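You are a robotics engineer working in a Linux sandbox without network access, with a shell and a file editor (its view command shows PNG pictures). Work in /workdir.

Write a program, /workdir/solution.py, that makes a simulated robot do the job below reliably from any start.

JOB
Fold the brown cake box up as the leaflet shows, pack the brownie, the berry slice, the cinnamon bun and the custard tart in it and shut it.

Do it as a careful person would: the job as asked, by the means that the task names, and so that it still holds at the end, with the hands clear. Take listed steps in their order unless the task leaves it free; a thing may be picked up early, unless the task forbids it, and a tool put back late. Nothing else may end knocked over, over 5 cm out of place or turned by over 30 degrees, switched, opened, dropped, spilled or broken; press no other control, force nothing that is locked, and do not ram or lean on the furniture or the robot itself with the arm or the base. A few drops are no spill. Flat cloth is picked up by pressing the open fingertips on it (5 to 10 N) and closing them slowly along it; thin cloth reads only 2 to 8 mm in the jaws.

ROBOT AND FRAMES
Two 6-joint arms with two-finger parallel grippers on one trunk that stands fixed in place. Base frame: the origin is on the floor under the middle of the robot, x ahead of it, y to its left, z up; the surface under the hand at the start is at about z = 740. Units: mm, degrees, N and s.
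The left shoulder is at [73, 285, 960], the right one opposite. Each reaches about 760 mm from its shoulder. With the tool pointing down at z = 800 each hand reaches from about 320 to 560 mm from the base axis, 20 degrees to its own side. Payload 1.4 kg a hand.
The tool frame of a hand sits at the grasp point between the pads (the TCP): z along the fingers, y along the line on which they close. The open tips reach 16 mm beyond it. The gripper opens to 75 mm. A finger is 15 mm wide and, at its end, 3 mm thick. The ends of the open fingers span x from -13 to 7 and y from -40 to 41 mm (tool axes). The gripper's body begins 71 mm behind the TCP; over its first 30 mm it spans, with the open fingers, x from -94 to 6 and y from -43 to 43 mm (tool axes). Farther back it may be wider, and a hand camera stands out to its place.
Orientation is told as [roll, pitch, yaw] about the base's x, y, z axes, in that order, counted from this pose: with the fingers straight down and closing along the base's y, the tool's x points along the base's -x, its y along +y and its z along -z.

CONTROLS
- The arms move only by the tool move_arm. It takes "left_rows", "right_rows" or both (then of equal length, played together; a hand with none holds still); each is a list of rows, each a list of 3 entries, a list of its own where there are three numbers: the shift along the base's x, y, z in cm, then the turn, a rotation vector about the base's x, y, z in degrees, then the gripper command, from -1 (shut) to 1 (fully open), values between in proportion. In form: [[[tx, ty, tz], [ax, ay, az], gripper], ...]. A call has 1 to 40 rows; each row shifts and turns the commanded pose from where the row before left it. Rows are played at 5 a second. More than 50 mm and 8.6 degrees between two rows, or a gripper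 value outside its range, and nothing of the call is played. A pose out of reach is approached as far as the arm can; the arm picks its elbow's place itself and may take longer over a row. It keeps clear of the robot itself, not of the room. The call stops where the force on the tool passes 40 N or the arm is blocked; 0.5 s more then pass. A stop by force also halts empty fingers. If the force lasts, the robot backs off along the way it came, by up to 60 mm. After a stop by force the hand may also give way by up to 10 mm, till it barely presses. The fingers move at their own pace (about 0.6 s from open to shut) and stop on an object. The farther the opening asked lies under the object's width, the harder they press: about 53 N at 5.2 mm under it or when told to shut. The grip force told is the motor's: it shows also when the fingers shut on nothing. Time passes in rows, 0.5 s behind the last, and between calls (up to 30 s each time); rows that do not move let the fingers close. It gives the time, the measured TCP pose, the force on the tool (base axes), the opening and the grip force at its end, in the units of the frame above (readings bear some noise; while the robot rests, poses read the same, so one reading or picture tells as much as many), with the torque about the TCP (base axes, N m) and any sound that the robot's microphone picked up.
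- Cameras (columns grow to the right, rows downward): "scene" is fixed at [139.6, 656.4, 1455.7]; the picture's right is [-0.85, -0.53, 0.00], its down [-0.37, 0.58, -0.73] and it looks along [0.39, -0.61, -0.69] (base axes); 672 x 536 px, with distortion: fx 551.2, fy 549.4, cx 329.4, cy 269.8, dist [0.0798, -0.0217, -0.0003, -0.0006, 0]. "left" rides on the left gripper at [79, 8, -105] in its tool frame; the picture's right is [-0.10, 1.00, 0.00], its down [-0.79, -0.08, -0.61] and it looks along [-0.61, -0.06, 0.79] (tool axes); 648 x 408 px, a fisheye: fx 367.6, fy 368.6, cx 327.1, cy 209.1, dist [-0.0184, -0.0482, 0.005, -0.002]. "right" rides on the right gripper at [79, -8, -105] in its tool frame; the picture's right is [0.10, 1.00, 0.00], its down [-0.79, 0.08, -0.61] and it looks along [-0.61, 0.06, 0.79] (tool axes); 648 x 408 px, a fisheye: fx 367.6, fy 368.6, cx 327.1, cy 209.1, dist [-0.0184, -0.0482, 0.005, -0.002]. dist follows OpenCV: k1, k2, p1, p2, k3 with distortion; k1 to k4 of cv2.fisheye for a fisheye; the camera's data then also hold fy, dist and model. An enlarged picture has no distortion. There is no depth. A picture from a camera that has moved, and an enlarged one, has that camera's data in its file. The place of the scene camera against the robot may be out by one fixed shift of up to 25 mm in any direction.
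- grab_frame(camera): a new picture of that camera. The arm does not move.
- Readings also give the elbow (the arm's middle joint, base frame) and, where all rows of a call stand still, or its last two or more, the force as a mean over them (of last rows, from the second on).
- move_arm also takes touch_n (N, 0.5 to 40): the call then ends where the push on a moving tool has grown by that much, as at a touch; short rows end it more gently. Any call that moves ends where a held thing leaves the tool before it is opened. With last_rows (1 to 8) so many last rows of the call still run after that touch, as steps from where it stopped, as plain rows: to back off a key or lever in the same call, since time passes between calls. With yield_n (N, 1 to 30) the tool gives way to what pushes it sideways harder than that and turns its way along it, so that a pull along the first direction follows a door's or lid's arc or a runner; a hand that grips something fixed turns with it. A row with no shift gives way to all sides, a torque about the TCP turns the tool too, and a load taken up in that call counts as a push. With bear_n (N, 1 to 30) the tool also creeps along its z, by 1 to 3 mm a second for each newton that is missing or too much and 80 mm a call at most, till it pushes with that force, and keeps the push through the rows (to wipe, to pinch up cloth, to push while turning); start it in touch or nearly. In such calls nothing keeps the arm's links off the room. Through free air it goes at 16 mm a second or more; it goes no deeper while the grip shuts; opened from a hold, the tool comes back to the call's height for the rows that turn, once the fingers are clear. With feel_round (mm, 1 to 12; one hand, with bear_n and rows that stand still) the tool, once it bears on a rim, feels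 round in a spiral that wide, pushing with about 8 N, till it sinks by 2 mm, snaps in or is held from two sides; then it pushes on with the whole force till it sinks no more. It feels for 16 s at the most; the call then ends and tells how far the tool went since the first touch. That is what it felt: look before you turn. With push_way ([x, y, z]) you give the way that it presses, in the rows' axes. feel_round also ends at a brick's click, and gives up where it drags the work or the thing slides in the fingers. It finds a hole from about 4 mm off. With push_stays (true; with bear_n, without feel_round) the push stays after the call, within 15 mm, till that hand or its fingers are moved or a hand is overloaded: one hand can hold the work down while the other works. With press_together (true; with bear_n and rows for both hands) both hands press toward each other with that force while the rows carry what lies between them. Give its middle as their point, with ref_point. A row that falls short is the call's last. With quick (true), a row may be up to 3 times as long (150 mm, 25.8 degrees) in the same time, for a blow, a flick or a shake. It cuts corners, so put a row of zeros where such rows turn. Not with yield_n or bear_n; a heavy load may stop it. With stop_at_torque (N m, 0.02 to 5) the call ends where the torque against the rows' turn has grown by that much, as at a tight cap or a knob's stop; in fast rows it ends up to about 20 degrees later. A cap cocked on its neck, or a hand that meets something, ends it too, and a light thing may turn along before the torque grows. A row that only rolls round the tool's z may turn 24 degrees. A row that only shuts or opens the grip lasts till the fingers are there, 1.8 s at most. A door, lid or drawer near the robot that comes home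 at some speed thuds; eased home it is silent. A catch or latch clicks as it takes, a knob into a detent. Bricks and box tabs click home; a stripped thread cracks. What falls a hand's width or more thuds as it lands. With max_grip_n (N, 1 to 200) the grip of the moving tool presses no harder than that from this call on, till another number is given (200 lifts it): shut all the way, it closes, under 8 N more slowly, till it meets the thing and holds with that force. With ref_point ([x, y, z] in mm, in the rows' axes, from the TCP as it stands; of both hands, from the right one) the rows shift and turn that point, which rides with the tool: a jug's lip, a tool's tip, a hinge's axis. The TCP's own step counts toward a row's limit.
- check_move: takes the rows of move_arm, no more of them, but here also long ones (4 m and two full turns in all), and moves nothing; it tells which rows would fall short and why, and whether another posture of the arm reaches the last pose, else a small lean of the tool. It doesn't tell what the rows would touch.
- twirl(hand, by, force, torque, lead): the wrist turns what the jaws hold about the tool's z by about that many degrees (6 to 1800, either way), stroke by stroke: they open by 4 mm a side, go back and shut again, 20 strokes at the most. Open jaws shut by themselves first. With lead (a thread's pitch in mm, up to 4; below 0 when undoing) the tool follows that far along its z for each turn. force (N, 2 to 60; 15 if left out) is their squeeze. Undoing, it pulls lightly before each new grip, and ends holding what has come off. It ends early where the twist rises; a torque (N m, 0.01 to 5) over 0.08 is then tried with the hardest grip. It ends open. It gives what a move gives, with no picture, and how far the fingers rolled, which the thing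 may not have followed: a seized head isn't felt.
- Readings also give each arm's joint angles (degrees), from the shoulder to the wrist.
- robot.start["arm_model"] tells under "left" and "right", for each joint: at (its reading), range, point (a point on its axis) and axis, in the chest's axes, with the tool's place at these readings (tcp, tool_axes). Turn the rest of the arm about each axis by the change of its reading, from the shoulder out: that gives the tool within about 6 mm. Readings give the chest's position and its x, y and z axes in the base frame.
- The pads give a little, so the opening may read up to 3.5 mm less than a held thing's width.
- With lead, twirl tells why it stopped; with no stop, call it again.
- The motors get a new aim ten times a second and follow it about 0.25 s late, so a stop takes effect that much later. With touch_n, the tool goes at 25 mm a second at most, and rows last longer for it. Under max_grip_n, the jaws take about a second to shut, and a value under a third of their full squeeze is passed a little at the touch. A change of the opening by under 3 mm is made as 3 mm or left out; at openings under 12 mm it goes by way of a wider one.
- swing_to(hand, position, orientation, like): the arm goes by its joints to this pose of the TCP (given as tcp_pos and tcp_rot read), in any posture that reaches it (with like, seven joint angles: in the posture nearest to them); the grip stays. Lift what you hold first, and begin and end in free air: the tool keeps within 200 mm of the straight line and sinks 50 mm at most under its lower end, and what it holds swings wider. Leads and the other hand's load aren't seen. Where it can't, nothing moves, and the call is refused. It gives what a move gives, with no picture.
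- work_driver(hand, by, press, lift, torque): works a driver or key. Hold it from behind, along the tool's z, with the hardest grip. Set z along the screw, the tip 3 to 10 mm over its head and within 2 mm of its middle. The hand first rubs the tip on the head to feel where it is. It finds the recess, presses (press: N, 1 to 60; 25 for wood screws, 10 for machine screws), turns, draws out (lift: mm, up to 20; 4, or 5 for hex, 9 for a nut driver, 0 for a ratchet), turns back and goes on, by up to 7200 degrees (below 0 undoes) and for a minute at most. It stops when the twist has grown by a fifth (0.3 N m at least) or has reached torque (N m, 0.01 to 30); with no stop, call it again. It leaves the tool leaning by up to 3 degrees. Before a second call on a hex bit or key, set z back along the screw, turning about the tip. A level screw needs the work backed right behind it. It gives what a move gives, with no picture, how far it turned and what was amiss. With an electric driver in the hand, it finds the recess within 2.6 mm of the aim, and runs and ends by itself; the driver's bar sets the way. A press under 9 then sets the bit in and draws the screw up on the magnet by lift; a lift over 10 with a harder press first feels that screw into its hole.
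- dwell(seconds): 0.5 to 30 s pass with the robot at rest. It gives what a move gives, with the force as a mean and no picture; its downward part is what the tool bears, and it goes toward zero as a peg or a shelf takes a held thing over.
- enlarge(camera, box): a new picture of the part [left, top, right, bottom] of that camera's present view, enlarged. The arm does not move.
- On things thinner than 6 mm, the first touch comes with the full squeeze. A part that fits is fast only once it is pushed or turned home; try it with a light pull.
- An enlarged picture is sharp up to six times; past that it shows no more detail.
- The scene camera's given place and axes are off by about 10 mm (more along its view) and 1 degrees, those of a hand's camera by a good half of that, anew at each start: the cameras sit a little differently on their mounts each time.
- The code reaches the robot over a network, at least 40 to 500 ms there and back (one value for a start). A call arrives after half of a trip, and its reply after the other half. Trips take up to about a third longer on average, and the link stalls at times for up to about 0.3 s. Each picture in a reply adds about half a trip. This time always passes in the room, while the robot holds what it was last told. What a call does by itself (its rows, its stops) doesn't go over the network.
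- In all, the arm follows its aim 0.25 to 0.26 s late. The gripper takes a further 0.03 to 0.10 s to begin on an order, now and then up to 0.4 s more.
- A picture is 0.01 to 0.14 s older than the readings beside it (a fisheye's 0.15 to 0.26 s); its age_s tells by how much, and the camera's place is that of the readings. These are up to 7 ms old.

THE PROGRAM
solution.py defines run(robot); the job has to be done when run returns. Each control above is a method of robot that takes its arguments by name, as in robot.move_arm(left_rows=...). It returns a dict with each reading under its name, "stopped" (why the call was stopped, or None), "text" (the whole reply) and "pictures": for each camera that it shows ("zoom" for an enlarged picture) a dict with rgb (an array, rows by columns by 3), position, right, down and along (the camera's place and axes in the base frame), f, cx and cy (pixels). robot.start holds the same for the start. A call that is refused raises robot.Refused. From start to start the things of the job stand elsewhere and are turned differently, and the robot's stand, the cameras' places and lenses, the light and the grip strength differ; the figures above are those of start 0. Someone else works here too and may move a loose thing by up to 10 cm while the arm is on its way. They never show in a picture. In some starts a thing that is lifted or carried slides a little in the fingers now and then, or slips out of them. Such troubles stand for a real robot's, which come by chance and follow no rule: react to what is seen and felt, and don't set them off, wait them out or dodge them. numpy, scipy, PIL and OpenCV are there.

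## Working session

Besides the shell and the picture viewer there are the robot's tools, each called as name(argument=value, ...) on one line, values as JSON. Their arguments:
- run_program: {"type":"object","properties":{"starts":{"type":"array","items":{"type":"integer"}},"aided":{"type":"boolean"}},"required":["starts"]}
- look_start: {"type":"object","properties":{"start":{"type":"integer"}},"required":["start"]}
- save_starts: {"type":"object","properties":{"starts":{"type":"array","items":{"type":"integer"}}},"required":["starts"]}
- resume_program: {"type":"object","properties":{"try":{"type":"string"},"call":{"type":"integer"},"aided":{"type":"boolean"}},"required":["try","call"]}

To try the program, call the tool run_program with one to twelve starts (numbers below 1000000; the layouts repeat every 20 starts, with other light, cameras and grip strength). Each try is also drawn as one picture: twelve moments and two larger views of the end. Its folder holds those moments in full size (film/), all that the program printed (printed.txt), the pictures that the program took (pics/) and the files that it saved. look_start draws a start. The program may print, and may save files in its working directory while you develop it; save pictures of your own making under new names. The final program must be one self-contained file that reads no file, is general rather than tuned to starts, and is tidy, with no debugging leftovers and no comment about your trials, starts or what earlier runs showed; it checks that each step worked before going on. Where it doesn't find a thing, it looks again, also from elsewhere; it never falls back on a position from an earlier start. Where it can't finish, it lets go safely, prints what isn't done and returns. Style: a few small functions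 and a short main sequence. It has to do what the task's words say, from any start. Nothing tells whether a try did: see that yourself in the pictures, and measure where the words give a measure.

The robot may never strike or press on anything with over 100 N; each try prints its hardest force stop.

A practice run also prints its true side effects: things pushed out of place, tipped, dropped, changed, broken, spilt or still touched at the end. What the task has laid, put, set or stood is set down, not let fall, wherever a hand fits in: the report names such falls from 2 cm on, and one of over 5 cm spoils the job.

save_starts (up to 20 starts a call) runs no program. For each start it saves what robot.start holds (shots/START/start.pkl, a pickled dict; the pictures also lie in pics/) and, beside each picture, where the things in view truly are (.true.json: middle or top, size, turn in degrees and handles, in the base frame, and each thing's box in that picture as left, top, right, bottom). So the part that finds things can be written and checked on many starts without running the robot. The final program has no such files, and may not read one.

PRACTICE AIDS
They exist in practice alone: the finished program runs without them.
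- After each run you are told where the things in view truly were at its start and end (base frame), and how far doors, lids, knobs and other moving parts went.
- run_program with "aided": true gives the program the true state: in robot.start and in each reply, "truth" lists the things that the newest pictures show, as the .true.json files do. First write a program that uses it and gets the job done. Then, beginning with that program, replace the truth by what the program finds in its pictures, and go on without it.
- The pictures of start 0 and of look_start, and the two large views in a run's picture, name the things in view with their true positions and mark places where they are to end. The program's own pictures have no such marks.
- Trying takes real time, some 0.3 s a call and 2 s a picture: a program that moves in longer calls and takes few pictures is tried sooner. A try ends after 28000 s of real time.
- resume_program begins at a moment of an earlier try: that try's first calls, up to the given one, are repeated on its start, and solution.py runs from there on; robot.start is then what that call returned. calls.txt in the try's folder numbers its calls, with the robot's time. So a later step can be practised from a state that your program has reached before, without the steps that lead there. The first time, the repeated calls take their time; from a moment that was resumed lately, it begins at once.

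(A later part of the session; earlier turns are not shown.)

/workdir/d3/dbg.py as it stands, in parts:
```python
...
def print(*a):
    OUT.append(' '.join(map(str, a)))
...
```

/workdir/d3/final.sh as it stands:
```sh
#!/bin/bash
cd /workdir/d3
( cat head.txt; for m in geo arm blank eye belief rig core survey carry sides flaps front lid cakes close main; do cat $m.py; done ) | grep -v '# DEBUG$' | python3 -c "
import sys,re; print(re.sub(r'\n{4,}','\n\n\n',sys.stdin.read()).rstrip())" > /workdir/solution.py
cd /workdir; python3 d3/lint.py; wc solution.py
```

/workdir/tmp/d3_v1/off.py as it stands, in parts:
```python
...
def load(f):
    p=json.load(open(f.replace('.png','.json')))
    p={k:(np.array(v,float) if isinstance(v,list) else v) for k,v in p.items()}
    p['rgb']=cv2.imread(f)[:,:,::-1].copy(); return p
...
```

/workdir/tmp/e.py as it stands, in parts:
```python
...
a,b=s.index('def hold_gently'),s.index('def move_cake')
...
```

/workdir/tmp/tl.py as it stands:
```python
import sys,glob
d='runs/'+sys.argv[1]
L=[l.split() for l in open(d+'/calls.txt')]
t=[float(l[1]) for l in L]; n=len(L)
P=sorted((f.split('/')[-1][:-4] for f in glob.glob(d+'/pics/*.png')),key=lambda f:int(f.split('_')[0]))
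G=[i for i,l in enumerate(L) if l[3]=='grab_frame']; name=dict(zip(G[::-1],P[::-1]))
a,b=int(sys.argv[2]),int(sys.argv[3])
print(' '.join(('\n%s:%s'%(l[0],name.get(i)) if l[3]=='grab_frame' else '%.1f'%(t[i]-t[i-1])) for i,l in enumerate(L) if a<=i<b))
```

```bash
cd /workdir && cat > tmp/lg.py <<'E'
import pickle,sys,numpy as np
L=pickle.load(open('runs/%s/log.pkl'%sys.argv[1],'rb'))
for k in range(int(sys.argv[2]),int(sys.argv[3])):
    r=L[k]['r']; t={x['name']:x for x in r.get('truth') or []}
    c=t.get(sys.argv[4],{}); b=t.get('brown cake box',{})
    odd=[l for l in r['text'].split('\n') if not l.startswith(('left_','right_','chest','clock','stops so'))]
    print(k,'%.1f'%r['clock'],np.round(r['right_tcp_pos']),r['right_width'],r['right_gripper_force'],'|',c.get('centre'),c.get('yaw'),c.get('tilt'),'|',b.get('centre'),b.get('yaw'),str(odd)[:150] if odd else '')
E
python3 tmp/lg.py 115_start348 596 622 brownie; python3 tmp/lg.py 115_start348 689 708 brownie
```

```text
596 1166.4 [ 480. -144.  807.] 75.0 0.0 | [485.0, -137.0, 759.0] -7.0 0 | [371.0, 80.0, 741.0] -26.0 ["right joints allow a turn about the tool's z of: [90.0, -150.0]"]
597 1167.4 [ 481. -143.  804.] 75.0 0.1 | [485.0, -137.0, 759.0] -7.0 0 | [371.0, 80.0, 741.0] -26.0 ["right joints allow a turn about the tool's z of: [90.0, -150.0]"]
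598 1168.4 [ 482. -141.  805.] 75.0 0.1 | [485.0, -137.0, 759.0] -7.0 0 | [371.0, 80.0, 741.0] -26.0 ["right joints allow a turn about the tool's z of: [90.0, -150.0]"]
599 1169.1 [ 480. -142.  804.] 75.0 0.1 | [485.0, -137.0, 759.0] -7.0 0 | [371.0, 80.0, 741.0] -26.0 ["right joints allow a turn about the tool's z of: [90.0, -150.0]"]
600 1170.7 [ 482. -142.  772.] 75.0 0.1 | [485.0, -137.0, 759.0] -7.0 0 | [371.0, 80.0, 741.0] -26.0 ["right joints allow a turn about the tool's z of: [90.0, -150.0]"]
601 1171.5 [ 482. -142.  769.] 75.0 0.1 | [485.0, -137.0, 759.0] -7.0 0 | [371.0, 80.0, 741.0] -26.0 ["right joints allow a turn about the tool's z of: [90.0, -150.0]"]
602 1172.7 [ 482. -142.  769.] 71.9 0.0 | [485.0, -137.0, 759.0] -7.0 0 | [371.0, 80.0, 741.0] -26.0 ["right joints allow a turn about the tool's z of: [90.0, -150.0]"]
603 1173.9 [ 482. -142.  769.] 68.9 0.1 | [485.0, -137.0, 759.0] -7.0 0 | [371.0, 80.0, 741.0] -26.0 ["right joints allow a turn about the tool's z of: [90.0, -150.0]"]
604 1175.1 [ 482. -142.  769.] 66.0 0.0 | [485.0, -137.0, 759.0] -7.0 0 | [371.0, 80.0, 741.0] -26.0 ["right joints allow a turn about the tool's z of: [90.0, -150.0]"]
605 1176.2 [ 482. -142.  769.] 61.9 0.0 | [485.0, -137.0, 759.0] -7.0 0 | [371.0, 80.0, 741.0] -26.0 ["right joints allow a turn about the tool's z of: [90.0, -150.0]"]
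606 1177.4 [ 482. -142.  769.] 58.8 0.0 | [485.0, -137.0, 759.0] -7.0 0 | [371.0, 80.0, 741.0] -26.0 ["right joints allow a turn about the tool's z of: [90.0, -150.0]"]
607 1178.6 [ 482. -142.  769.] 55.9 0.1 | [485.0, -138.0, 759.0] -7.0 0 | [371.0, 80.0, 741.0] -26.0 ["right joints allow a turn about the tool's z of: [90.0, -150.0]"]
608 1179.8 [ 482. -142.  769.] 52.9 0.1 | [485.0, -139.0, 759.0] -8.0 0 | [371.0, 80.0, 741.0] -26.0 ["right joints allow a turn about the tool's z of: [90.0, -150.0]"]
609 1180.7 [ 482. -142.  769.] 47.9 1.4 | [485.0, -139.0, 759.0] -8.0 0 | [371.0, 80.0, 741.0] -26.0 ["right joints allow a turn about the tool's z of: [90.0, -150.0]", 'stopped in row 3 (right hand): the held thing left the tool; the commanded pose i
610 1181.5 [ 481. -141.  768.] 47.9 1.9 | [484.0, -139.0, 759.0] -8.0 0 | [371.0, 80.0, 741.0] -26.0 ["right joints allow a turn about the tool's z of: [90.0, -150.0]"]
611 1183.2 [ 479. -142.  822.] 47.9 1.1 | [483.0, -139.0, 800.0] -8.0 1 | [371.0, 80.0, 741.0] -26.0 ["right joints allow a turn about the tool's z of: [90.0, -150.0]"]
612 1187.1 [424.  86. 827.] 47.8 0.0 | [434.0, 9.0, 751.0] 3.0 0 | [344.0, 107.0, 741.0] -37.0 ["right joints allow a turn about the tool's z of: [140.0, -100.0]"]
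613 1187.9 [422.  86. 826.] 47.8 0.0 | [434.0, 9.0, 751.0] 3.0 0 | [344.0, 107.0, 741.0] -37.0 ["right joints allow a turn about the tool's z of: [140.0, -100.0]"]
614 1189.1 [422.  86. 827.] 47.8 0.0 | [434.0, 9.0, 751.0] 3.0 0 | [344.0, 107.0, 741.0] -37.0 ["right joints allow a turn about the tool's z of: [140.0, -100.0]"]
615 1190.5 [422.  86. 827.] 42.7 0.1 | [434.0, 9.0, 751.0] 3.0 0 | [344.0, 107.0, 741.0] -37.0 ["right joints allow a turn about the tool's z of: [140.0, -100.0]"]
616 1191.7 [422.  86. 827.] 39.8 0.0 | [434.0, 9.0, 751.0] 3.0 0 | [344.0, 107.0, 741.0] -37.0 ["right joints allow a turn about the tool's z of: [140.0, -100.0]"]
617 1192.8 [421.  86. 825.] 36.7 0.1 | [434.0, 9.0, 751.0] 3.0 0 | [344.0, 107.0, 741.0] -37.0 ["right joints allow a turn about the tool's z of: [140.0, -100.0]"]
618 1194.0 [420.  86. 825.] 33.7 0.0 | [434.0, 9.0, 751.0] 3.0 0 | [344.0, 107.0, 741.0] -37.0 ["right joints allow a turn about the tool's z of: [140.0, -100.0]"]
619 1195.2 [420.  86. 825.] 30.8 0.0 | [434.0, 9.0, 751.0] 3.0 0 | [344.0, 107.0, 741.0] -37.0 ["right joints allow a turn about the tool's z of: [140.0, -100.0]"]
620 1198.1 [415.  68. 904.] 57.6 0.1 | [434.0, 9.0, 751.0] 3.0 0 | [344.0, 107.0, 741.0] -37.0 ["right joints allow a turn about the tool's z of: [140.0, -100.0]"]
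621 1202.4 [372.  32. 934.] 74.6 0.1 | [434.0, 9.0, 751.0] 3.0 0 | [344.0, 107.0, 741.0] -37.0 ["right joints allow a turn about the tool's z of: [40.0, -190.0]"]
689 1301.9 [431.   3. 811.] 74.5 0.1 | [434.0, 9.0, 751.0] 3.0 0 | [344.0, 107.0, 741.0] -37.0 ["right joints allow a turn about the tool's z of: [80.0, -160.0]"]
690 1302.9 [431.   2. 809.] 74.5 0.1 | [434.0, 9.0, 751.0] 3.0 0 | [344.0, 107.0, 741.0] -37.0 ["right joints allow a turn about the tool's z of: [80.0, -160.0]"]
691 1304.5 [430.   2. 776.] 74.5 0.0 | [434.0, 9.0, 751.0] 3.0 0 | [344.0, 107.0, 741.0] -37.0 ["right joints allow a turn about the tool's z of: [80.0, -160.0]"]
692 1305.3 [430.   2. 774.] 74.5 0.0 | [434.0, 9.0, 751.0] 3.0 0 | [344.0, 107.0, 741.0] -37.0 ["right joints allow a turn about the tool's z of: [80.0, -160.0]"]
693 1306.5 [430.   2. 773.] 71.6 0.1 | [434.0, 9.0, 751.0] 3.0 0 | [344.0, 107.0, 741.0] -37.0 ["right joints allow a turn about the tool's z of: [80.0, -160.0]"]
694 1307.7 [430.   1. 772.] 68.5 0.0 | [434.0, 9.0, 751.0] 3.0 0 | [344.0, 107.0, 741.0] -37.0 ["right joints allow a turn about the tool's z of: [80.0, -160.0]"]
695 1308.8 [430.   2. 772.] 65.5 0.1 | [434.0, 9.0, 751.0] 3.0 0 | [344.0, 107.0, 741.0] -37.0 ["right joints allow a turn about the tool's z of: [80.0, -160.0]"]
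696 1310.0 [430.   1. 772.] 62.6 0.0 | [434.0, 9.0, 751.0] 3.0 0 | [344.0, 107.0, 741.0] -37.0 ["right joints allow a turn about the tool's z of: [80.0, -160.0]"]
697 1311.2 [430.   1. 772.] 58.5 0.1 | [434.0, 9.0, 751.0] 3.0 0 | [344.0, 107.0, 741.0] -37.0 ["right joints allow a turn about the tool's z of: [80.0, -160.0]"]
698 1312.4 [430.   1. 772.] 55.4 0.1 | [434.0, 9.0, 751.0] 3.0 0 | [344.0, 107.0, 741.0] -37.0 ["right joints allow a turn about the tool's z of: [80.0, -160.0]"]
699 1313.6 [430.   2. 772.] 52.5 0.0 | [435.0, 8.0, 751.0] 2.0 0 | [344.0, 107.0, 741.0] -37.0 ["right joints allow a turn about the tool's z of: [80.0, -160.0]"]
700 1315.5 [430.   1. 771.] 45.2 27.8 | [435.0, 8.0, 751.0] -1.0 0 | [344.0, 107.0, 741.0] -37.0 ["right joints allow a turn about the tool's z of: [80.0, -160.0]"]
701 1317.2 [429.   0. 826.] 49.6 0.1 | [436.0, 7.0, 751.0] 0.0 0 | [344.0, 107.0, 741.0] -37.0 ["right joints allow a turn about the tool's z of: [80.0, -160.0]"]
702 1318.4 [429.   0. 827.] 46.6 0.1 | [436.0, 7.0, 751.0] 0.0 0 | [344.0, 107.0, 741.0] -37.0 ["right joints allow a turn about the tool's z of: [80.0, -160.0]"]
703 1319.6 [429.   0. 828.] 42.7 0.0 | [436.0, 7.0, 751.0] 0.0 0 | [344.0, 107.0, 741.0] -37.0 ["right joints allow a turn about the tool's z of: [80.0, -160.0]"]
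704 1320.8 [429.   0. 828.] 39.6 0.1 | [436.0, 7.0, 751.0] 0.0 0 | [344.0, 107.0, 741.0] -37.0 ["right joints allow a turn about the tool's z of: [80.0, -160.0]"]
705 1322.0 [429.   1. 828.] 36.6 0.1 | [436.0, 7.0, 751.0] 0.0 0 | [344.0, 107.0, 741.0] -37.0 ["right joints allow a turn about the tool's z of: [80.0, -160.0]"]
706 1323.2 [429.   1. 828.] 33.7 0.2 | [436.0, 7.0, 751.0] 0.0 0 | [344.0, 107.0, 741.0] -37.0 ["right joints allow a turn about the tool's z of: [80.0, -160.0]"]
707 1324.3 [429.   1. 828.] 30.6 0.1 | [436.0, 7.0, 751.0] 0.0 0 | [344.0, 107.0, 741.0] -37.0 ["right joints allow a turn about the tool's z of: [80.0, -160.0]"]
```

```bash
cd /workdir && d3/final.sh; cp solution.py tmp/final_v6.py; diff tmp/final_v5.py tmp/final_v6.py; grep -n "DEBUG\|SPOIL\|tell(\|note(" solution.py; python3 -c "import ast;ast.parse(open('solution.py').read());print('ok')"
```

```text
unused globals: ['panel_shape']
Belief unused members: set()
Trouble unused members: set()
Rig unused members: set()
Stance unused members: set()
long lines: 3 max 170
 1888 12727 94130 solution.py
1605c1605
< FOOT, CARRIED, GENTLY = TABLE + 7, TABLE + 63, 2
---
> FOOT, CARRIED = TABLE + 7, TABLE + 63
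1738,1745c1738,1744
< def hold_gently(rig):
<     """Shuts the fingers softly on a cake if they read as empty twice. Gives the opening at which they stay, so that they cannot bite deeper."""
<     for opening, wait in ((rig.opening['right'], 0), (0, 14)):
<         if rig.last['right_gripper_force'] < 0.45:
<             rig.grip('right', opening, max_grip_n=GENTLY, wait=wait)
<     if not 30 < rig.width('right') < 70:
<         raise Trouble('the cake is not in the hand')
<     return rig.opening['right'] or rig.width('right') - 0.3
---
> def hold_gently(rig, force):
>     """Closes the fingers on a cake in small steps, so that they cannot overrun, till they press with this force. Gives their opening."""
>     while rig.last['right_gripper_force'] < force:
>         if rig.opening['right'] < 33:
>             raise Trouble('the cake is not in the hand')
>         rig.grip('right', rig.opening['right'] - 3.2, wait=2)
>     return rig.opening['right']
1750,1751c1749,1750
<     for poses, pace, within in ((way[:1], 10, np.inf), (way[1:], 25, 1.2), ([above(put, 9)], 8, 1.5)):
<         opening = hold_gently(rig)
---
>     for force, poses, pace, within in ((1.3, way[:1], 10, np.inf), (0.35, way[1:], 25, 1.2), (0.35, [above(put, 9)], 8, 1.5)):
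>         opening = hold_gently(rig, force)
ok
```

run_program(starts=[360,361,362,363,364,365,366,367,368,369])

```text
start 360: the program ran to its end; ended at 1158 s after 598 calls; force stops 0; side effects: none; picture: runs/116_start360/film.png
truly, at the start (base frame, mm): brown cake box middle [326.0, 50.0, 741.0], turned -36.0 degrees; brownie middle [448.0, -179.0, 759.0], turned -60.0 degrees; brown cake box inside top [327.0, 51.0, 743.0], turned -36.0 degrees; berry slice middle [490.0, -258.0, 759.0], turned -66.0 degrees; cinnamon bun middle [365.0, -223.0, 761.0], turned -43.0 degrees; custard tart middle [407.0, -300.0, 759.0], turned -63.0 degrees; brown cake box left side middle [235.0, 115.0, 741.0], turned to 0.0 degrees (shut 90.0, open 0.0); brown cake box front wall middle [258.0, -46.0, 741.0], turned to -0.0 degrees (shut 90.0, open 0.0); brown cake box left front ear middle [167.0, 20.0, 741.0], turned to -0.0 degrees (shut 90.0, open 0.0); brown cake box wall top middle [241.0, -69.0, 741.0], turned to -0.0 degrees (shut 90.0, open 0.0); brown cake box inner wall middle [224.0, -92.0, 741.0], turned to 0.0 degrees (shut 90.0, open 0.0); brown cake box right side middle [417.0, -16.0, 741.0], turned to 0.0 degrees (shut 90.0, open 0.0); brown cake box back wall middle [395.0, 145.0, 741.0], turned to -0.0 degrees (shut 90.0, open 0.0); brown cake box right front ear middle [349.0, -111.0, 741.0], turned to -0.0 degrees (shut 90.0, open 0.0); brown cake box left back ear middle [304.0, 210.0, 741.0], turned to 0.0 degrees (shut 90.0, open 0.0); serving slate middle [428.0, -240.0, 744.0], turned -63.0 degrees
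truly, at the end (base frame, mm): brown cake box middle [369.0, 98.0, 741.0], turned -25.0 degrees; brownie middle [448.0, -179.0, 759.0], turned -60.0 degrees; brown cake box inside top [369.0, 100.0, 743.0], turned -25.0 degrees; berry slice middle [490.0, -258.0, 759.0], turned -66.0 degrees; cinnamon bun middle [365.0, -223.0, 761.0], turned -43.0 degrees; custard tart middle [407.0, -300.0, 759.0], turned -63.0 degrees; brown cake box left lid wing middle [370.0, 289.0, 840.0], turned to 96.6 degrees (shut 90.0, open 0.0); brown cake box lid flap middle [464.0, 302.0, 919.0], turned to 59.1 degrees (shut 90.0, open 0.0); brown cake box lid middle [448.0, 268.0, 827.0], turned to 43.3 degrees (shut 90.0, open 0.0); serving slate middle [428.0, -240.0, 744.0], turned -63.0 degrees; brown cake box left back ear middle [354.0, 204.0, 767.0], turned to 86.0 degrees (shut 90.0, open 0.0)
truly, parts that move: brown cake box left side turns from 90 (shut) to 0 (open) degrees: 0 at the start, 0 to 131.4 on the way, 89.9 at the end; brown cake box front wall turns from 90 (shut) to 0 (open) degrees: -0 at the start, -0 to 90.6 on the way, 89.4 at the end; brown cake box left front ear turns from 90 (shut) to 0 (open) degrees: -0 at the start, -0 to 165.1 on the way, 89.6 at the end; brown cake box wall top turns from 90 (shut) to 0 (open) degrees: -0 at the start, -0 to 98.2 on the way, 86 at the end; brown cake box inner wall turns from 90 (shut) to 0 (open) degrees: 0 at the start, 0 to 108.6 on the way, 93.2 at the end; brown cake box right side turns from 90 (shut) to 0 (open) degrees: 0 at the start, 0 to 148.4 on the way, 89.1 at the end; brown cake box back wall turns from 90 (shut) to 0 (open) degrees: -0 at the start, -1.9 to 85.6 on the way, 14.1 at the end; brown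 cake box right front ear turns from 90 (shut) to 0 (open) degrees: -0 at the start, -22.9 to 163.1 on the way, 89.6 at the end
Another try to pack a cake: a cake is not found.
Another try to pack a cake: a cake is not found.
Another try to pack a cake: a cake is not found.
Another try to pack a cake: a cake is not found.
Another try to pack a cake: a cake is not found.
Another try to pack a cake: a cake is not found.
Another try to pack a cake: a cake is not found.
Another try to pack a cake: a cake is not found.
Another try to pack a cake: a cake is not found.
Another try to pack a cake: a cake is not found.
Another try to pack a cake: a cake is not found.
Another try to pack a cake: a cake is not found.
Another try to pack a cake: a cake is not found.
Another try to pack a cake: a cake is not found.
Stopped: could not pack the cakes. Not done: pack the cakes; shut the lid.

start 361: the program ran to its end; ended at 1480 s after 671 calls; force stops 1, the hardest at 41 N; side effects: none; picture: runs/116_start361/film.png
truly, at the start (base frame, mm): brown cake box middle [342.0, 42.0, 741.0], turned 4.0 degrees; brownie middle [450.0, -200.0, 759.0], turned 31.0 degrees; brown cake box inside top [342.0, 44.0, 743.0], turned 4.0 degrees; berry slice middle [529.0, -158.0, 759.0], turned 25.0 degrees; cinnamon bun middle [495.0, -283.0, 761.0], turned 48.0 degrees; custard tart middle [572.0, -240.0, 759.0], turned 28.0 degrees; brown cake box left side middle [230.0, 34.0, 741.0], turned to -0.0 degrees (shut 90.0, open 0.0); brown cake box left back ear middle [222.0, 151.0, 741.0], turned to 0.0 degrees (shut 90.0, open 0.0); brown cake box back wall middle [334.0, 159.0, 741.0], turned to -0.0 degrees (shut 90.0, open 0.0); brown cake box left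 front ear middle [239.0, -83.0, 741.0], turned to -0.0 degrees (shut 90.0, open 0.0); brown cake box front wall middle [351.0, -75.0, 741.0], turned to -0.0 degrees (shut 90.0, open 0.0); brown cake box wall top middle [353.0, -104.0, 741.0], turned to -0.0 degrees (shut 90.0, open 0.0); brown cake box right side middle [454.0, 50.0, 741.0], turned to 0.0 degrees (shut 90.0, open 0.0); brown cake box right back ear middle [445.0, 167.0, 741.0], turned to 0.0 degrees (shut 90.0, open 0.0); brown cake box inner wall middle [355.0, -132.0, 741.0], turned to 0.0 degrees (shut 90.0, open 0.0); brown cake box left lid wing middle [224.0, 267.0, 741.0], turned to 0.0 degrees (shut 90.0, open 0.0)
truly, at the end (base frame, mm): brown cake box left back ear middle [363.0, 186.0, 767.0], turned to 89.5 degrees (shut 90.0, open 0.0)
truly, parts that move: brown cake box left side turns from 90 (shut) to 0 (open) degrees: -0 at the start, -0 to 131.1 on the way, 90 at the end; brown cake box left back ear turns from 90 (shut) to 0 (open) degrees: 0 at the start, 0 to 165.4 on the way, 89.5 at the end; brown cake box back wall turns from 90 (shut) to 0 (open) degrees: -0 at the start, -1.2 to 90.5 on the way, 87.7 at the end; brown cake box left front ear turns from 90 (shut) to 0 (open) degrees: -0 at the start, -0 to 161.1 on the way, 89.6 at the end; brown cake box front wall turns from 90 (shut) to 0 (open) degrees: -0 at the start, -0 to 90.6 on the way, 89.5 at the end; brown cake box wall top turns from 90 (shut) to 0 (open) degrees: -0 at the start, -0 to 98 on the way, 82.4 at the end; brown cake box right side turns from 90 (shut) to 0 (open) degrees: 0 at the start, 0 to 149.9 on the way, 89.6 at the end; brown cake box right back ear turns from 90 (shut) to 0 (open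) degrees: 0 at the start, -27.7 to 164.1 on the way, 89.6 at the end
Another try to raise the right side wall: the left hand ran into something.
The box is folded, packed and shut.

start 362: the program ran to its end; ended at 1326 s after 694 calls; force stops 1, the hardest at 40 N; side effects: none; picture: runs/116_start362/film.png
truly, at the start (base frame, mm): brown cake box middle [469.0, 113.0, 741.0], turned 15.0 degrees; brownie middle [667.0, -244.0, 759.0], turned 168.0 degrees; brown cake box inside top [469.0, 115.0, 743.0], turned 15.0 degrees; berry slice middle [581.0, -222.0, 759.0], turned 162.0 degrees; cinnamon bun middle [690.0, -153.0, 761.0], turned -175.0 degrees; custard tart middle [604.0, -132.0, 759.0], turned 165.0 degrees; brown cake box left side middle [361.0, 84.0, 741.0], turned to 0.0 degrees (shut 90.0, open 0.0); brown cake box left back ear middle [331.0, 196.0, 741.0], turned to 0.0 degrees (shut 90.0, open 0.0); brown cake box left front ear middle [392.0, -30.0, 741.0], turned to -0.0 degrees (shut 90.0, open 0.0); brown cake box back wall middle [438.0, 226.0, 741.0], turned to -0.0 degrees (shut 90.0, open 0.0); brown cake box front wall middle [500.0, 0.0, 741.0], turned to -0.0 degrees (shut 90.0, open 0.0); brown cake box left lid wing middle [310.0, 311.0, 741.0], turned to 0.0 degrees (shut 90.0, open 0.0); brown cake box wall top middle [508.0, -28.0, 741.0], turned to -0.0 degrees (shut 90.0, open 0.0); brown cake box inner wall middle [515.0, -55.0, 741.0], turned to 0.0 degrees (shut 90.0, open 0.0); brown cake box lid middle [409.0, 334.0, 741.0], turned to 0.0 degrees (shut 90.0, open 0.0); brown cake box right side middle [578.0, 143.0, 741.0], turned to 0.0 degrees (shut 90.0, open 0.0)
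truly, at the end (base frame, mm): 
truly, parts that move: brown cake box left side turns from 90 (shut) to 0 (open) degrees: 0 at the start, 0 to 134 on the way, 90.2 at the end; brown cake box left back ear turns from 90 (shut) to 0 (open) degrees: 0 at the start, 0 to 166 on the way, 89.5 at the end; brown cake box left front ear turns from 90 (shut) to 0 (open) degrees: -0 at the start, -0 to 164.4 on the way, 89.6 at the end; brown cake box back wall turns from 90 (shut) to 0 (open) degrees: -0 at the start, -1.5 to 90.6 on the way, 87.7 at the end; brown cake box front wall turns from 90 (shut) to 0 (open) degrees: -0 at the start, -0 to 90.9 on the way, 89.5 at the end; brown cake box left lid wing turns from 90 (shut) to 0 (open) degrees: 0 at the start, 0 to 172 on the way, 96.1 at the end; brown cake box wall top turns from 90 (shut) to 0 (open) degrees: -0 at the start, -0 to 98.1 on the way, 85.5 at the end; brown cake box inner wall turns from 90 (shut) to 0 (open) degrees: 0 at the start, 0 to 108.8 on the way, 93.6 at the end
Another try to raise the right side wall: the left hand ran into something.
Another try to pack a cake: the cake is not in the hand.
The box is folded, packed and shut.

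start 363: the program ran to its end; ended at 1293 s after 620 calls; force stops 1, the hardest at 43 N; side effects: none; picture: runs/116_start363/film.png
truly, at the start (base frame, mm): brown cake box middle [284.0, -35.0, 741.0], turned -13.0 degrees; brownie middle [447.0, -247.0, 759.0], turned -48.0 degrees; brown cake box inside top [284.0, -33.0, 743.0], turned -13.0 degrees; berry slice middle [503.0, -316.0, 759.0], turned -54.0 degrees; cinnamon bun middle [374.0, -307.0, 761.0], turned -31.0 degrees; custard tart middle [431.0, -374.0, 759.0], turned -51.0 degrees; brown cake box back wall middle [309.0, 79.0, 741.0], turned to -0.0 degrees (shut 90.0, open 0.0); brown cake box left side middle [174.0, -11.0, 741.0], turned to 0.0 degrees (shut 90.0, open 0.0); brown cake box left back ear middle [200.0, 103.0, 741.0], turned to 0.0 degrees (shut 90.0, open 0.0); brown cake box right side middle [393.0, -60.0, 741.0], turned to 0.0 degrees (shut 90.0, open 0.0); brown cake box right back ear middle [418.0, 54.0, 741.0], turned to 0.0 degrees (shut 90.0, open 0.0); brown cake box front wall middle [258.0, -150.0, 741.0], turned to -0.0 degrees (shut 90.0, open 0.0); brown cake box lid middle [334.0, 189.0, 741.0], turned to 0.0 degrees (shut 90.0, open 0.0); brown cake box left front ear middle [149.0, -125.0, 741.0], turned to -0.0 degrees (shut 90.0, open 0.0); brown cake box wall top middle [252.0, -178.0, 741.0], turned to -0.0 degrees (shut 90.0, open 0.0); brown cake box right front ear middle [367.0, -174.0, 741.0], turned to -0.0 degrees (shut 90.0, open 0.0)
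truly, at the end (base frame, mm): brown cake box middle [386.0, 93.0, 741.0], turned -25.0 degrees; brown cake box inside top [387.0, 95.0, 743.0], turned -25.0 degrees; serving slate middle [439.0, -311.0, 744.0], turned -51.0 degrees; brown cake box left back ear middle [371.0, 198.0, 767.0], turned to 89.5 degrees (shut 90.0, open 0.0)
truly, parts that move: brown cake box back wall turns from 90 (shut) to 0 (open) degrees: -0 at the start, -1.1 to 90.5 on the way, 87.7 at the end; brown cake box left side turns from 90 (shut) to 0 (open) degrees: 0 at the start, 0 to 133.5 on the way, 89.8 at the end; brown cake box left back ear turns from 90 (shut) to 0 (open) degrees: 0 at the start, 0 to 165.4 on the way, 89.5 at the end; brown cake box right side turns from 90 (shut) to 0 (open) degrees: 0 at the start, 0 to 148.8 on the way, 89.6 at the end; brown cake box right back ear turns from 90 (shut) to 0 (open) degrees: 0 at the start, -23.4 to 163.6 on the way, 89.3 at the end; brown cake box front wall turns from 90 (shut) to 0 (open) degrees: -0 at the start, -0 to 90.7 on the way, 89.5 at the end; brown cake box lid turns from 90 (shut) to 0 (open) degrees: 0 at the start, -1.1 to 103.2 on the way, 94.5 at the end; brown cake box left front ear turns from 90 (shut) to 0 (open) degrees: -0 at the start, -0 to 163.3 on the way, 89.6 at the end
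Another try to raise the right side wall: the left hand ran into something.
Another try to pack a cake: the custard tart is not where it was.
The box is folded, packed and shut.

start 364: the program ran to its end; ended at 1483 s after 632 calls; force stops 0; side effects: none; picture: runs/116_start364/film.png
truly, at the start (base frame, mm): brown cake box middle [300.0, 149.0, 741.0], turned 22.0 degrees; brownie middle [419.0, -92.0, 759.0], turned -3.0 degrees; brown cake box inside top [299.0, 151.0, 743.0], turned 22.0 degrees; berry slice middle [508.0, -101.0, 759.0], turned -9.0 degrees; cinnamon bun middle [410.0, -186.0, 761.0], turned 14.0 degrees; custard tart middle [498.0, -193.0, 759.0], turned -6.0 degrees; brown cake box front wall middle [344.0, 40.0, 741.0], turned to -0.0 degrees (shut 90.0, open 0.0); brown cake box left side middle [196.0, 107.0, 741.0], turned to 0.0 degrees (shut 90.0, open 0.0); brown cake box wall top middle [354.0, 13.0, 741.0], turned to -0.0 degrees (shut 90.0, open 0.0); brown cake box right side middle [404.0, 191.0, 741.0], turned to 0.0 degrees (shut 90.0, open 0.0); brown cake box left front ear middle [240.0, -2.0, 741.0], turned to -0.0 degrees (shut 90.0, open 0.0); brown cake box inner wall middle [365.0, -13.0, 741.0], turned to -0.0 degrees (shut 90.0, open 0.0); brown cake box right front ear middle [448.0, 82.0, 741.0], turned to -0.0 degrees (shut 90.0, open 0.0); brown cake box back wall middle [256.0, 258.0, 741.0], turned to -0.0 degrees (shut 90.0, open 0.0); brown cake box left back ear middle [153.0, 216.0, 741.0], turned to 0.0 degrees (shut 90.0, open 0.0); brown cake box right back ear middle [361.0, 299.0, 741.0], turned to 0.0 degrees (shut 90.0, open 0.0)
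truly, at the end (base frame, mm): brown cake box inside top [380.0, 135.0, 743.0], turned 5.0 degrees; brown cake box left back ear middle [314.0, 217.0, 767.0], turned to 89.5 degrees (shut 90.0, open 0.0); brown cake box back wall middle [371.0, 226.0, 767.0], turned to 87.7 degrees (shut 90.0, open 0.0)
truly, parts that move: brown cake box front wall turns from 90 (shut) to 0 (open) degrees: -0 at the start, -0 to 90.6 on the way, 89.5 at the end; brown cake box left side turns from 90 (shut) to 0 (open) degrees: 0 at the start, 0 to 133.3 on the way, 89.6 at the end; brown cake box wall top turns from 90 (shut) to 0 (open) degrees: -0 at the start, -0 to 98.2 on the way, 84.4 at the end; brown cake box right side turns from 90 (shut) to 0 (open) degrees: 0 at the start, 0 to 148.7 on the way, 89.6 at the end; brown cake box left front ear turns from 90 (shut) to 0 (open) degrees: -0 at the start, -0 to 161.5 on the way, 89.6 at the end; brown cake box inner wall turns from 90 (shut) to 0 (open) degrees: -0 at the start, -0 to 108.5 on the way, 94.8 at the end; brown cake box right front ear turns from 90 (shut) to 0 (open) degrees: -0 at the start, -23.8 to 163.4 on the way, 89.6 at the end; brown cake box back wall turns from 90 (shut) to 0 (open) degrees: -0 at the start, -1.9 to 90.5 on the way, 87.7 at the end
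Another try to pack a cake: the cinnamon bun is not where it was.
The box is folded, packed and shut.

start 365: the program ran to its end; ended at 1230 s after 621 calls; force stops 0; side effects: none; picture: runs/116_start365/film.png
truly, at the start (base frame, mm): brown cake box middle [423.0, 241.0, 741.0], turned 2.0 degrees; brownie middle [516.0, -66.0, 759.0], turned -34.0 degrees; brown cake box inside top [423.0, 242.0, 743.0], turned 2.0 degrees; berry slice middle [587.0, -119.0, 759.0], turned -40.0 degrees; cinnamon bun middle [459.0, -141.0, 761.0], turned -17.0 degrees; custard tart middle [531.0, -193.0, 759.0], turned -37.0 degrees; brown cake box left side middle [311.0, 237.0, 741.0], turned to 0.0 degrees (shut 90.0, open 0.0); brown cake box left front ear middle [315.0, 120.0, 741.0], turned to -0.0 degrees (shut 90.0, open 0.0); brown cake box front wall middle [426.0, 123.0, 741.0], turned to -0.0 degrees (shut 90.0, open 0.0); brown cake box wall top middle [427.0, 94.0, 741.0], turned to -0.0 degrees (shut 90.0, open 0.0); brown cake box inner wall middle [428.0, 66.0, 741.0], turned to 0.0 degrees (shut 90.0, open 0.0); brown cake box left back ear middle [308.0, 354.0, 741.0], turned to 0.0 degrees (shut 90.0, open 0.0); brown cake box back wall middle [420.0, 358.0, 741.0], turned to -0.0 degrees (shut 90.0, open 0.0); brown cake box right side middle [535.0, 244.0, 741.0], turned to 0.0 degrees (shut 90.0, open 0.0); brown cake box right front ear middle [538.0, 126.0, 741.0], turned to -0.0 degrees (shut 90.0, open 0.0); brown cake box right back ear middle [532.0, 360.0, 741.0], turned to 0.0 degrees (shut 90.0, open 0.0)
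truly, at the end (base frame, mm): brown cake box left back ear middle [378.0, 193.0, 767.0], turned to 89.5 degrees (shut 90.0, open 0.0)
truly, parts that move: brown cake box left side turns from 90 (shut) to 0 (open) degrees: 0 at the start, 0 to 132.4 on the way, 89.6 at the end; brown cake box left front ear turns from 90 (shut) to 0 (open) degrees: -0 at the start, -0 to 164.8 on the way, 89.6 at the end; brown cake box front wall turns from 90 (shut) to 0 (open) degrees: -0 at the start, -0 to 90.7 on the way, 89.5 at the end; brown cake box wall top turns from 90 (shut) to 0 (open) degrees: -0 at the start, -0 to 98.1 on the way, 85 at the end; brown cake box inner wall turns from 90 (shut) to 0 (open) degrees: 0 at the start, 0 to 108.5 on the way, 94.2 at the end; brown cake box left back ear turns from 90 (shut) to 0 (open) degrees: 0 at the start, 0 to 164.6 on the way, 89.5 at the end; brown cake box back wall turns from 90 (shut) to 0 (open) degrees: -0 at the start, -1.2 to 90.5 on the way, 87.7 at the end; brown cake box right side turns from 90 (shut) to 0 (open) degrees: 0 at the start, 0 to 149.5 on the way, 89.6 at the end
Another try to pack a cake: the cake is not in the hand.
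The box is folded, packed and shut.

start 366: the program ran to its end; ended at 1312 s after 656 calls; force stops 0; side effects: none; picture: runs/116_start366/film.png
truly, at the start (base frame, mm): brown cake box middle [374.0, 293.0, 741.0], turned -22.0 degrees; brownie middle [354.0, -113.0, 759.0], turned 72.0 degrees; brown cake box inside top [375.0, 295.0, 743.0], turned -22.0 degrees; berry slice middle [384.0, -29.0, 759.0], turned 66.0 degrees; cinnamon bun middle [442.0, -145.0, 761.0], turned 89.0 degrees; custard tart middle [471.0, -62.0, 759.0], turned 69.0 degrees; brown cake box front wall middle [330.0, 185.0, 741.0], turned to -0.0 degrees (shut 90.0, open 0.0); brown cake box wall top middle [319.0, 158.0, 741.0], turned to -0.0 degrees (shut 90.0, open 0.0); brown cake box inner wall middle [309.0, 132.0, 741.0], turned to 0.0 degrees (shut 90.0, open 0.0); brown cake box left front ear middle [226.0, 227.0, 741.0], turned to -0.0 degrees (shut 90.0, open 0.0); brown cake box right front ear middle [434.0, 142.0, 741.0], turned to -0.0 degrees (shut 90.0, open 0.0); brown cake box left side middle [270.0, 336.0, 741.0], turned to 0.0 degrees (shut 90.0, open 0.0); brown cake box right side middle [478.0, 251.0, 741.0], turned to 0.0 degrees (shut 90.0, open 0.0); brown cake box back wall middle [418.0, 402.0, 741.0], turned to -0.0 degrees (shut 90.0, open 0.0); brown cake box left back ear middle [314.0, 444.0, 741.0], turned to 0.0 degrees (shut 90.0, open 0.0); brown cake box right back ear middle [522.0, 360.0, 741.0], turned to 0.0 degrees (shut 90.0, open 0.0)
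truly, at the end (base frame, mm): brown cake box back wall middle [395.0, 240.0, 767.0], turned to 88.9 degrees (shut 90.0, open 0.0); brown cake box left lid wing middle [302.0, 142.0, 799.0], turned to -18.7 degrees (shut 90.0, open 0.0)
truly, parts that move: brown cake box front wall turns from 90 (shut) to 0 (open) degrees: -0 at the start, -0 to 90.7 on the way, 89.5 at the end; brown cake box wall top turns from 90 (shut) to 0 (open) degrees: -0 at the start, -0 to 98.3 on the way, 83.6 at the end; brown cake box inner wall turns from 90 (shut) to 0 (open) degrees: 0 at the start, 0 to 107.1 on the way, 95.5 at the end; brown cake box left front ear turns from 90 (shut) to 0 (open) degrees: -0 at the start, -0.3 to 162.1 on the way, 89.6 at the end; brown cake box right front ear turns from 90 (shut) to 0 (open) degrees: -0 at the start, -24.2 to 162.6 on the way, 89.6 at the end; brown cake box left side turns from 90 (shut) to 0 (open) degrees: 0 at the start, 0 to 134.3 on the way, 89.1 at the end; brown cake box right side turns from 90 (shut) to 0 (open) degrees: 0 at the start, 0 to 149.1 on the way, 89.2 at the end; brown cake box back wall turns from 90 (shut) to 0 (open) degrees: -0 at the start, -1 to 91.2 on the way, 88.9 at the end
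The box is folded, packed and shut.

start 367: the program ran to its end; ended at 1189 s after 582 calls; force stops 1, the hardest at 40 N; side effects: none; picture: runs/116_start367/film.png
truly, at the start (base frame, mm): brown cake box middle [458.0, 45.0, 741.0], turned -2.0 degrees; brownie middle [534.0, -316.0, 759.0], turned -176.0 degrees; brown cake box inside top [458.0, 47.0, 743.0], turned -2.0 degrees; berry slice middle [445.0, -317.0, 759.0], turned 178.0 degrees; cinnamon bun middle [533.0, -222.0, 761.0], turned -159.0 degrees; custard tart middle [445.0, -224.0, 759.0], turned -179.0 degrees; brown cake box left side middle [346.0, 49.0, 741.0], turned to 0.0 degrees (shut 90.0, open 0.0); brown cake box left front ear middle [343.0, -69.0, 741.0], turned to -0.0 degrees (shut 90.0, open 0.0); brown cake box left back ear middle [350.0, 165.0, 741.0], turned to 0.0 degrees (shut 90.0, open 0.0); brown cake box inner wall middle [453.0, -129.0, 741.0], turned to 0.0 degrees (shut 90.0, open 0.0); serving slate middle [489.0, -270.0, 744.0], turned -179.0 degrees; brown cake box wall top middle [454.0, -101.0, 741.0], turned to -0.0 degrees (shut 90.0, open 0.0); brown cake box front wall middle [455.0, -72.0, 741.0], turned to -0.0 degrees (shut 90.0, open 0.0); brown cake box back wall middle [462.0, 163.0, 741.0], turned to -0.0 degrees (shut 90.0, open 0.0); brown cake box left lid wing middle [363.0, 281.0, 741.0], turned to 0.0 degrees (shut 90.0, open 0.0); brown cake box right front ear middle [567.0, -75.0, 741.0], turned to -0.0 degrees (shut 90.0, open 0.0)
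truly, at the end (base frame, mm): brown cake box left back ear middle [375.0, 193.0, 767.0], turned to 89.5 degrees (shut 90.0, open 0.0); serving slate middle [489.0, -270.0, 744.0], turned -179.0 degrees
truly, parts that move: brown cake box left side turns from 90 (shut) to 0 (open) degrees: 0 at the start, 0 to 133.7 on the way, 89.8 at the end; brown cake box left front ear turns from 90 (shut) to 0 (open) degrees: -0 at the start, -0.1 to 163.3 on the way, 89.6 at the end; brown cake box left back ear turns from 90 (shut) to 0 (open) degrees: 0 at the start, 0 to 165.2 on the way, 89.5 at the end; brown cake box inner wall turns from 90 (shut) to 0 (open) degrees: 0 at the start, 0 to 109.7 on the way, 96.6 at the end; brown cake box wall top turns from 90 (shut) to 0 (open) degrees: -0 at the start, -0 to 98.2 on the way, 82.6 at the end; brown cake box front wall turns from 90 (shut) to 0 (open) degrees: -0 at the start, -0 to 90.7 on the way, 89.5 at the end; brown cake box back wall turns from 90 (shut) to 0 (open) degrees: -0 at the start, -1.1 to 90.5 on the way, 87.7 at the end; brown cake box left lid wing turns from 90 (shut) to 0 (open) degrees: 0 at the start, 0 to 172 on the way, 95.7 at the end
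Another try to raise the right side wall: the left hand ran into something.
The box is folded, packed and shut.

start 368: the program ran to its end; ended at 1519 s after 622 calls; force stops 1, the hardest at 40 N; side effects: none; picture: runs/116_start368/film.png
truly, at the start (base frame, mm): brown cake box middle [421.0, 246.0, 741.0], turned -10.0 degrees; brownie middle [485.0, -137.0, 759.0], turned -7.0 degrees; brown cake box inside top [421.0, 247.0, 743.0], turned -10.0 degrees; berry slice middle [573.0, -152.0, 759.0], turned -13.0 degrees; cinnamon bun middle [469.0, -230.0, 761.0], turned 10.0 degrees; custard tart middle [556.0, -244.0, 759.0], turned -10.0 degrees; brown cake box left front ear middle [290.0, 150.0, 741.0], turned to -0.0 degrees (shut 90.0, open 0.0); brown cake box wall top middle [394.0, 102.0, 741.0], turned to -0.0 degrees (shut 90.0, open 0.0); brown cake box inner wall middle [389.0, 74.0, 741.0], turned to 0.0 degrees (shut 90.0, open 0.0); brown cake box front wall middle [400.0, 130.0, 741.0], turned to -0.0 degrees (shut 90.0, open 0.0); brown cake box left side middle [311.0, 266.0, 741.0], turned to 0.0 degrees (shut 90.0, open 0.0); brown cake box right front ear middle [510.0, 110.0, 741.0], turned to -0.0 degrees (shut 90.0, open 0.0); serving slate middle [521.0, -191.0, 744.0], turned -10.0 degrees; brown cake box right side middle [531.0, 225.0, 741.0], turned to 0.0 degrees (shut 90.0, open 0.0); brown cake box left back ear middle [332.0, 381.0, 741.0], turned to 0.0 degrees (shut 90.0, open 0.0); brown cake box back wall middle [442.0, 361.0, 741.0], turned to -0.0 degrees (shut 90.0, open 0.0)
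truly, at the end (base frame, mm): 
truly, parts that move: brown cake box left front ear turns from 90 (shut) to 0 (open) degrees: -0 at the start, -0 to 162.4 on the way, 89.6 at the end; brown cake box wall top turns from 90 (shut) to 0 (open) degrees: -0 at the start, -0 to 98 on the way, 81.9 at the end; brown cake box inner wall turns from 90 (shut) to 0 (open) degrees: 0 at the start, 0 to 108.2 on the way, 97.2 at the end; brown cake box front wall turns from 90 (shut) to 0 (open) degrees: -0 at the start, -0 to 90.6 on the way, 89.5 at the end; brown cake box left side turns from 90 (shut) to 0 (open) degrees: 0 at the start, 0 to 132.4 on the way, 89.6 at the end; brown cake box right front ear turns from 90 (shut) to 0 (open) degrees: -0 at the start, -24.5 to 164 on the way, 89.6 at the end; brown cake box right side turns from 90 (shut) to 0 (open) degrees: 0 at the start, 0 to 149 on the way, 89.6 at the end; brown cake box left back ear turns from 90 (shut) to 0 (open) degrees: 0 at the start, 0 to 161 on the way, 89.5 at the end
Another try to raise the right side wall: the left hand ran into something.
Another try to pack a cake: the cinnamon bun is not where it was.
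The box is folded, packed and shut.

start 369: the program ran to its end; ended at 1225 s after 591 calls; force stops 0; side effects: none; picture: runs/116_start369/film.png
truly, at the start (base frame, mm): brown cake box middle [364.0, 199.0, 741.0], turned 18.0 degrees; brownie middle [397.0, -235.0, 759.0], turned -59.0 degrees; brown cake box inside top [363.0, 201.0, 743.0], turned 18.0 degrees; berry slice middle [439.0, -313.0, 759.0], turned -65.0 degrees; cinnamon bun middle [314.0, -279.0, 761.0], turned -42.0 degrees; custard tart middle [356.0, -356.0, 759.0], turned -62.0 degrees; brown cake box left front ear middle [294.0, 53.0, 741.0], turned to -0.0 degrees (shut 90.0, open 0.0); serving slate middle [377.0, -296.0, 744.0], turned -62.0 degrees; brown cake box left side middle [257.0, 164.0, 741.0], turned to 0.0 degrees (shut 90.0, open 0.0); brown cake box front wall middle [400.0, 88.0, 741.0], turned to -0.0 degrees (shut 90.0, open 0.0); brown cake box wall top middle [409.0, 61.0, 741.0], turned to -0.0 degrees (shut 90.0, open 0.0); brown cake box inner wall middle [418.0, 34.0, 741.0], turned to 0.0 degrees (shut 90.0, open 0.0); brown cake box left back ear middle [221.0, 275.0, 741.0], turned to 0.0 degrees (shut 90.0, open 0.0); brown cake box right front ear middle [507.0, 123.0, 741.0], turned to -0.0 degrees (shut 90.0, open 0.0); brown cake box back wall middle [327.0, 311.0, 741.0], turned to -0.0 degrees (shut 90.0, open 0.0); brown cake box right side middle [470.0, 234.0, 741.0], turned to 0.0 degrees (shut 90.0, open 0.0)
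truly, at the end (base frame, mm): serving slate middle [377.0, -296.0, 744.0], turned -62.0 degrees
truly, parts that move: brown cake box left front ear turns from 90 (shut) to 0 (open) degrees: -0 at the start, -0.5 to 163.7 on the way, 89.6 at the end; brown cake box left side turns from 90 (shut) to 0 (open) degrees: 0 at the start, 0 to 134.4 on the way, 90.4 at the end; brown cake box front wall turns from 90 (shut) to 0 (open) degrees: -0 at the start, -0 to 90.7 on the way, 89.5 at the end; brown cake box wall top turns from 90 (shut) to 0 (open) degrees: -0 at the start, -0 to 98.2 on the way, 83.1 at the end; brown cake box inner wall turns from 90 (shut) to 0 (open) degrees: 0 at the start, 0 to 109.2 on the way, 96.1 at the end; brown cake box left back ear turns from 90 (shut) to 0 (open) degrees: 0 at the start, -0.5 to 165.5 on the way, 89.5 at the end; brown cake box right front ear turns from 90 (shut) to 0 (open) degrees: -0 at the start, -25.2 to 163 on the way, 89.6 at the end; brown cake box back wall turns from 90 (shut) to 0 (open) degrees: -0 at the start, -1.1 to 90.5 on the way, 87.7 at the end
The box is folded, packed and shut.
```

```bash
cd /workdir && python3 tmp/verify.py '116_*'; cat tmp/verify.py; python3 tmp/tl.py 116_start360 470 520 | cut -c1-120; ls runs/116_start360/pics | tail -5
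```

```text
import sys,glob,json,cv2,numpy as np
tiles=[]
for d in sorted(glob.glob('runs/'+sys.argv[1])):
    P=sorted(glob.glob(d+'/pics/*.png'),key=lambda f:int(f.split('/')[-1].split('_')[0]))
    def high(f):
        j=json.load(open(f[:-3]+'json')); return 'right' in f and j['position'][2]>1040 and j['position'][1]>-60
    R=[f for f in P if high(f)]; row=[]
    for f in (R[-1] if R else P[-1],P[-1]):
        im=cv2.imread(f); b=cv2.blur(((im[...,2].astype(int)-im[...,0])>0.3*im.mean(2)).astype(np.float32),(151,151)); y,x=np.unravel_index(b.argmax(),b.shape)
        y=np.clip(y,150,258); x=np.clip(x,190,458); row.append(cv2.resize(im[y-150:y+150,x-190:x+190] if row else im[:380,84:564],(250,198),interpolation=cv2.INTER_AREA))
    t=np.hstack(row); cv2.putText(t,d.split('start')[1],(3,14),0,0.55,(0,255,255),2); tiles.append(t)
while len(tiles)%3: tiles.append(np.zeros_like(tiles[0]))
cv2.imwrite('tmp/v.png',np.vstack([np.hstack(tiles[i:i+3]) for i in range(0,len(tiles),3)]))

471:523_right 2.0 
473:525_right 2.7 0.9 2.0 
477:530_right 2.0 
479:532_right 2.5 
481:534_right 1.8 
483:536_right 2.8 0.8 1.9 
487:540_right 2.1 
489:542_right 2.4 
491:544_right 1.9 
493:546_right 2.7 0.9 1.9 
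497:550_right 2.1 
499:552_right 2.6 
501:554_right 1.9 
503:556_right 2.7 0.8 2.0 
507:560_right 2.1 
509:562_right 2.4 
511:564_right 2.0 
513:566_right 2.9 0.8 2.0 
517:570_right 2.1 
519:572_right 2.2
644_right.png
646_right.json
646_right.png
648_right.json
648_right.png
```

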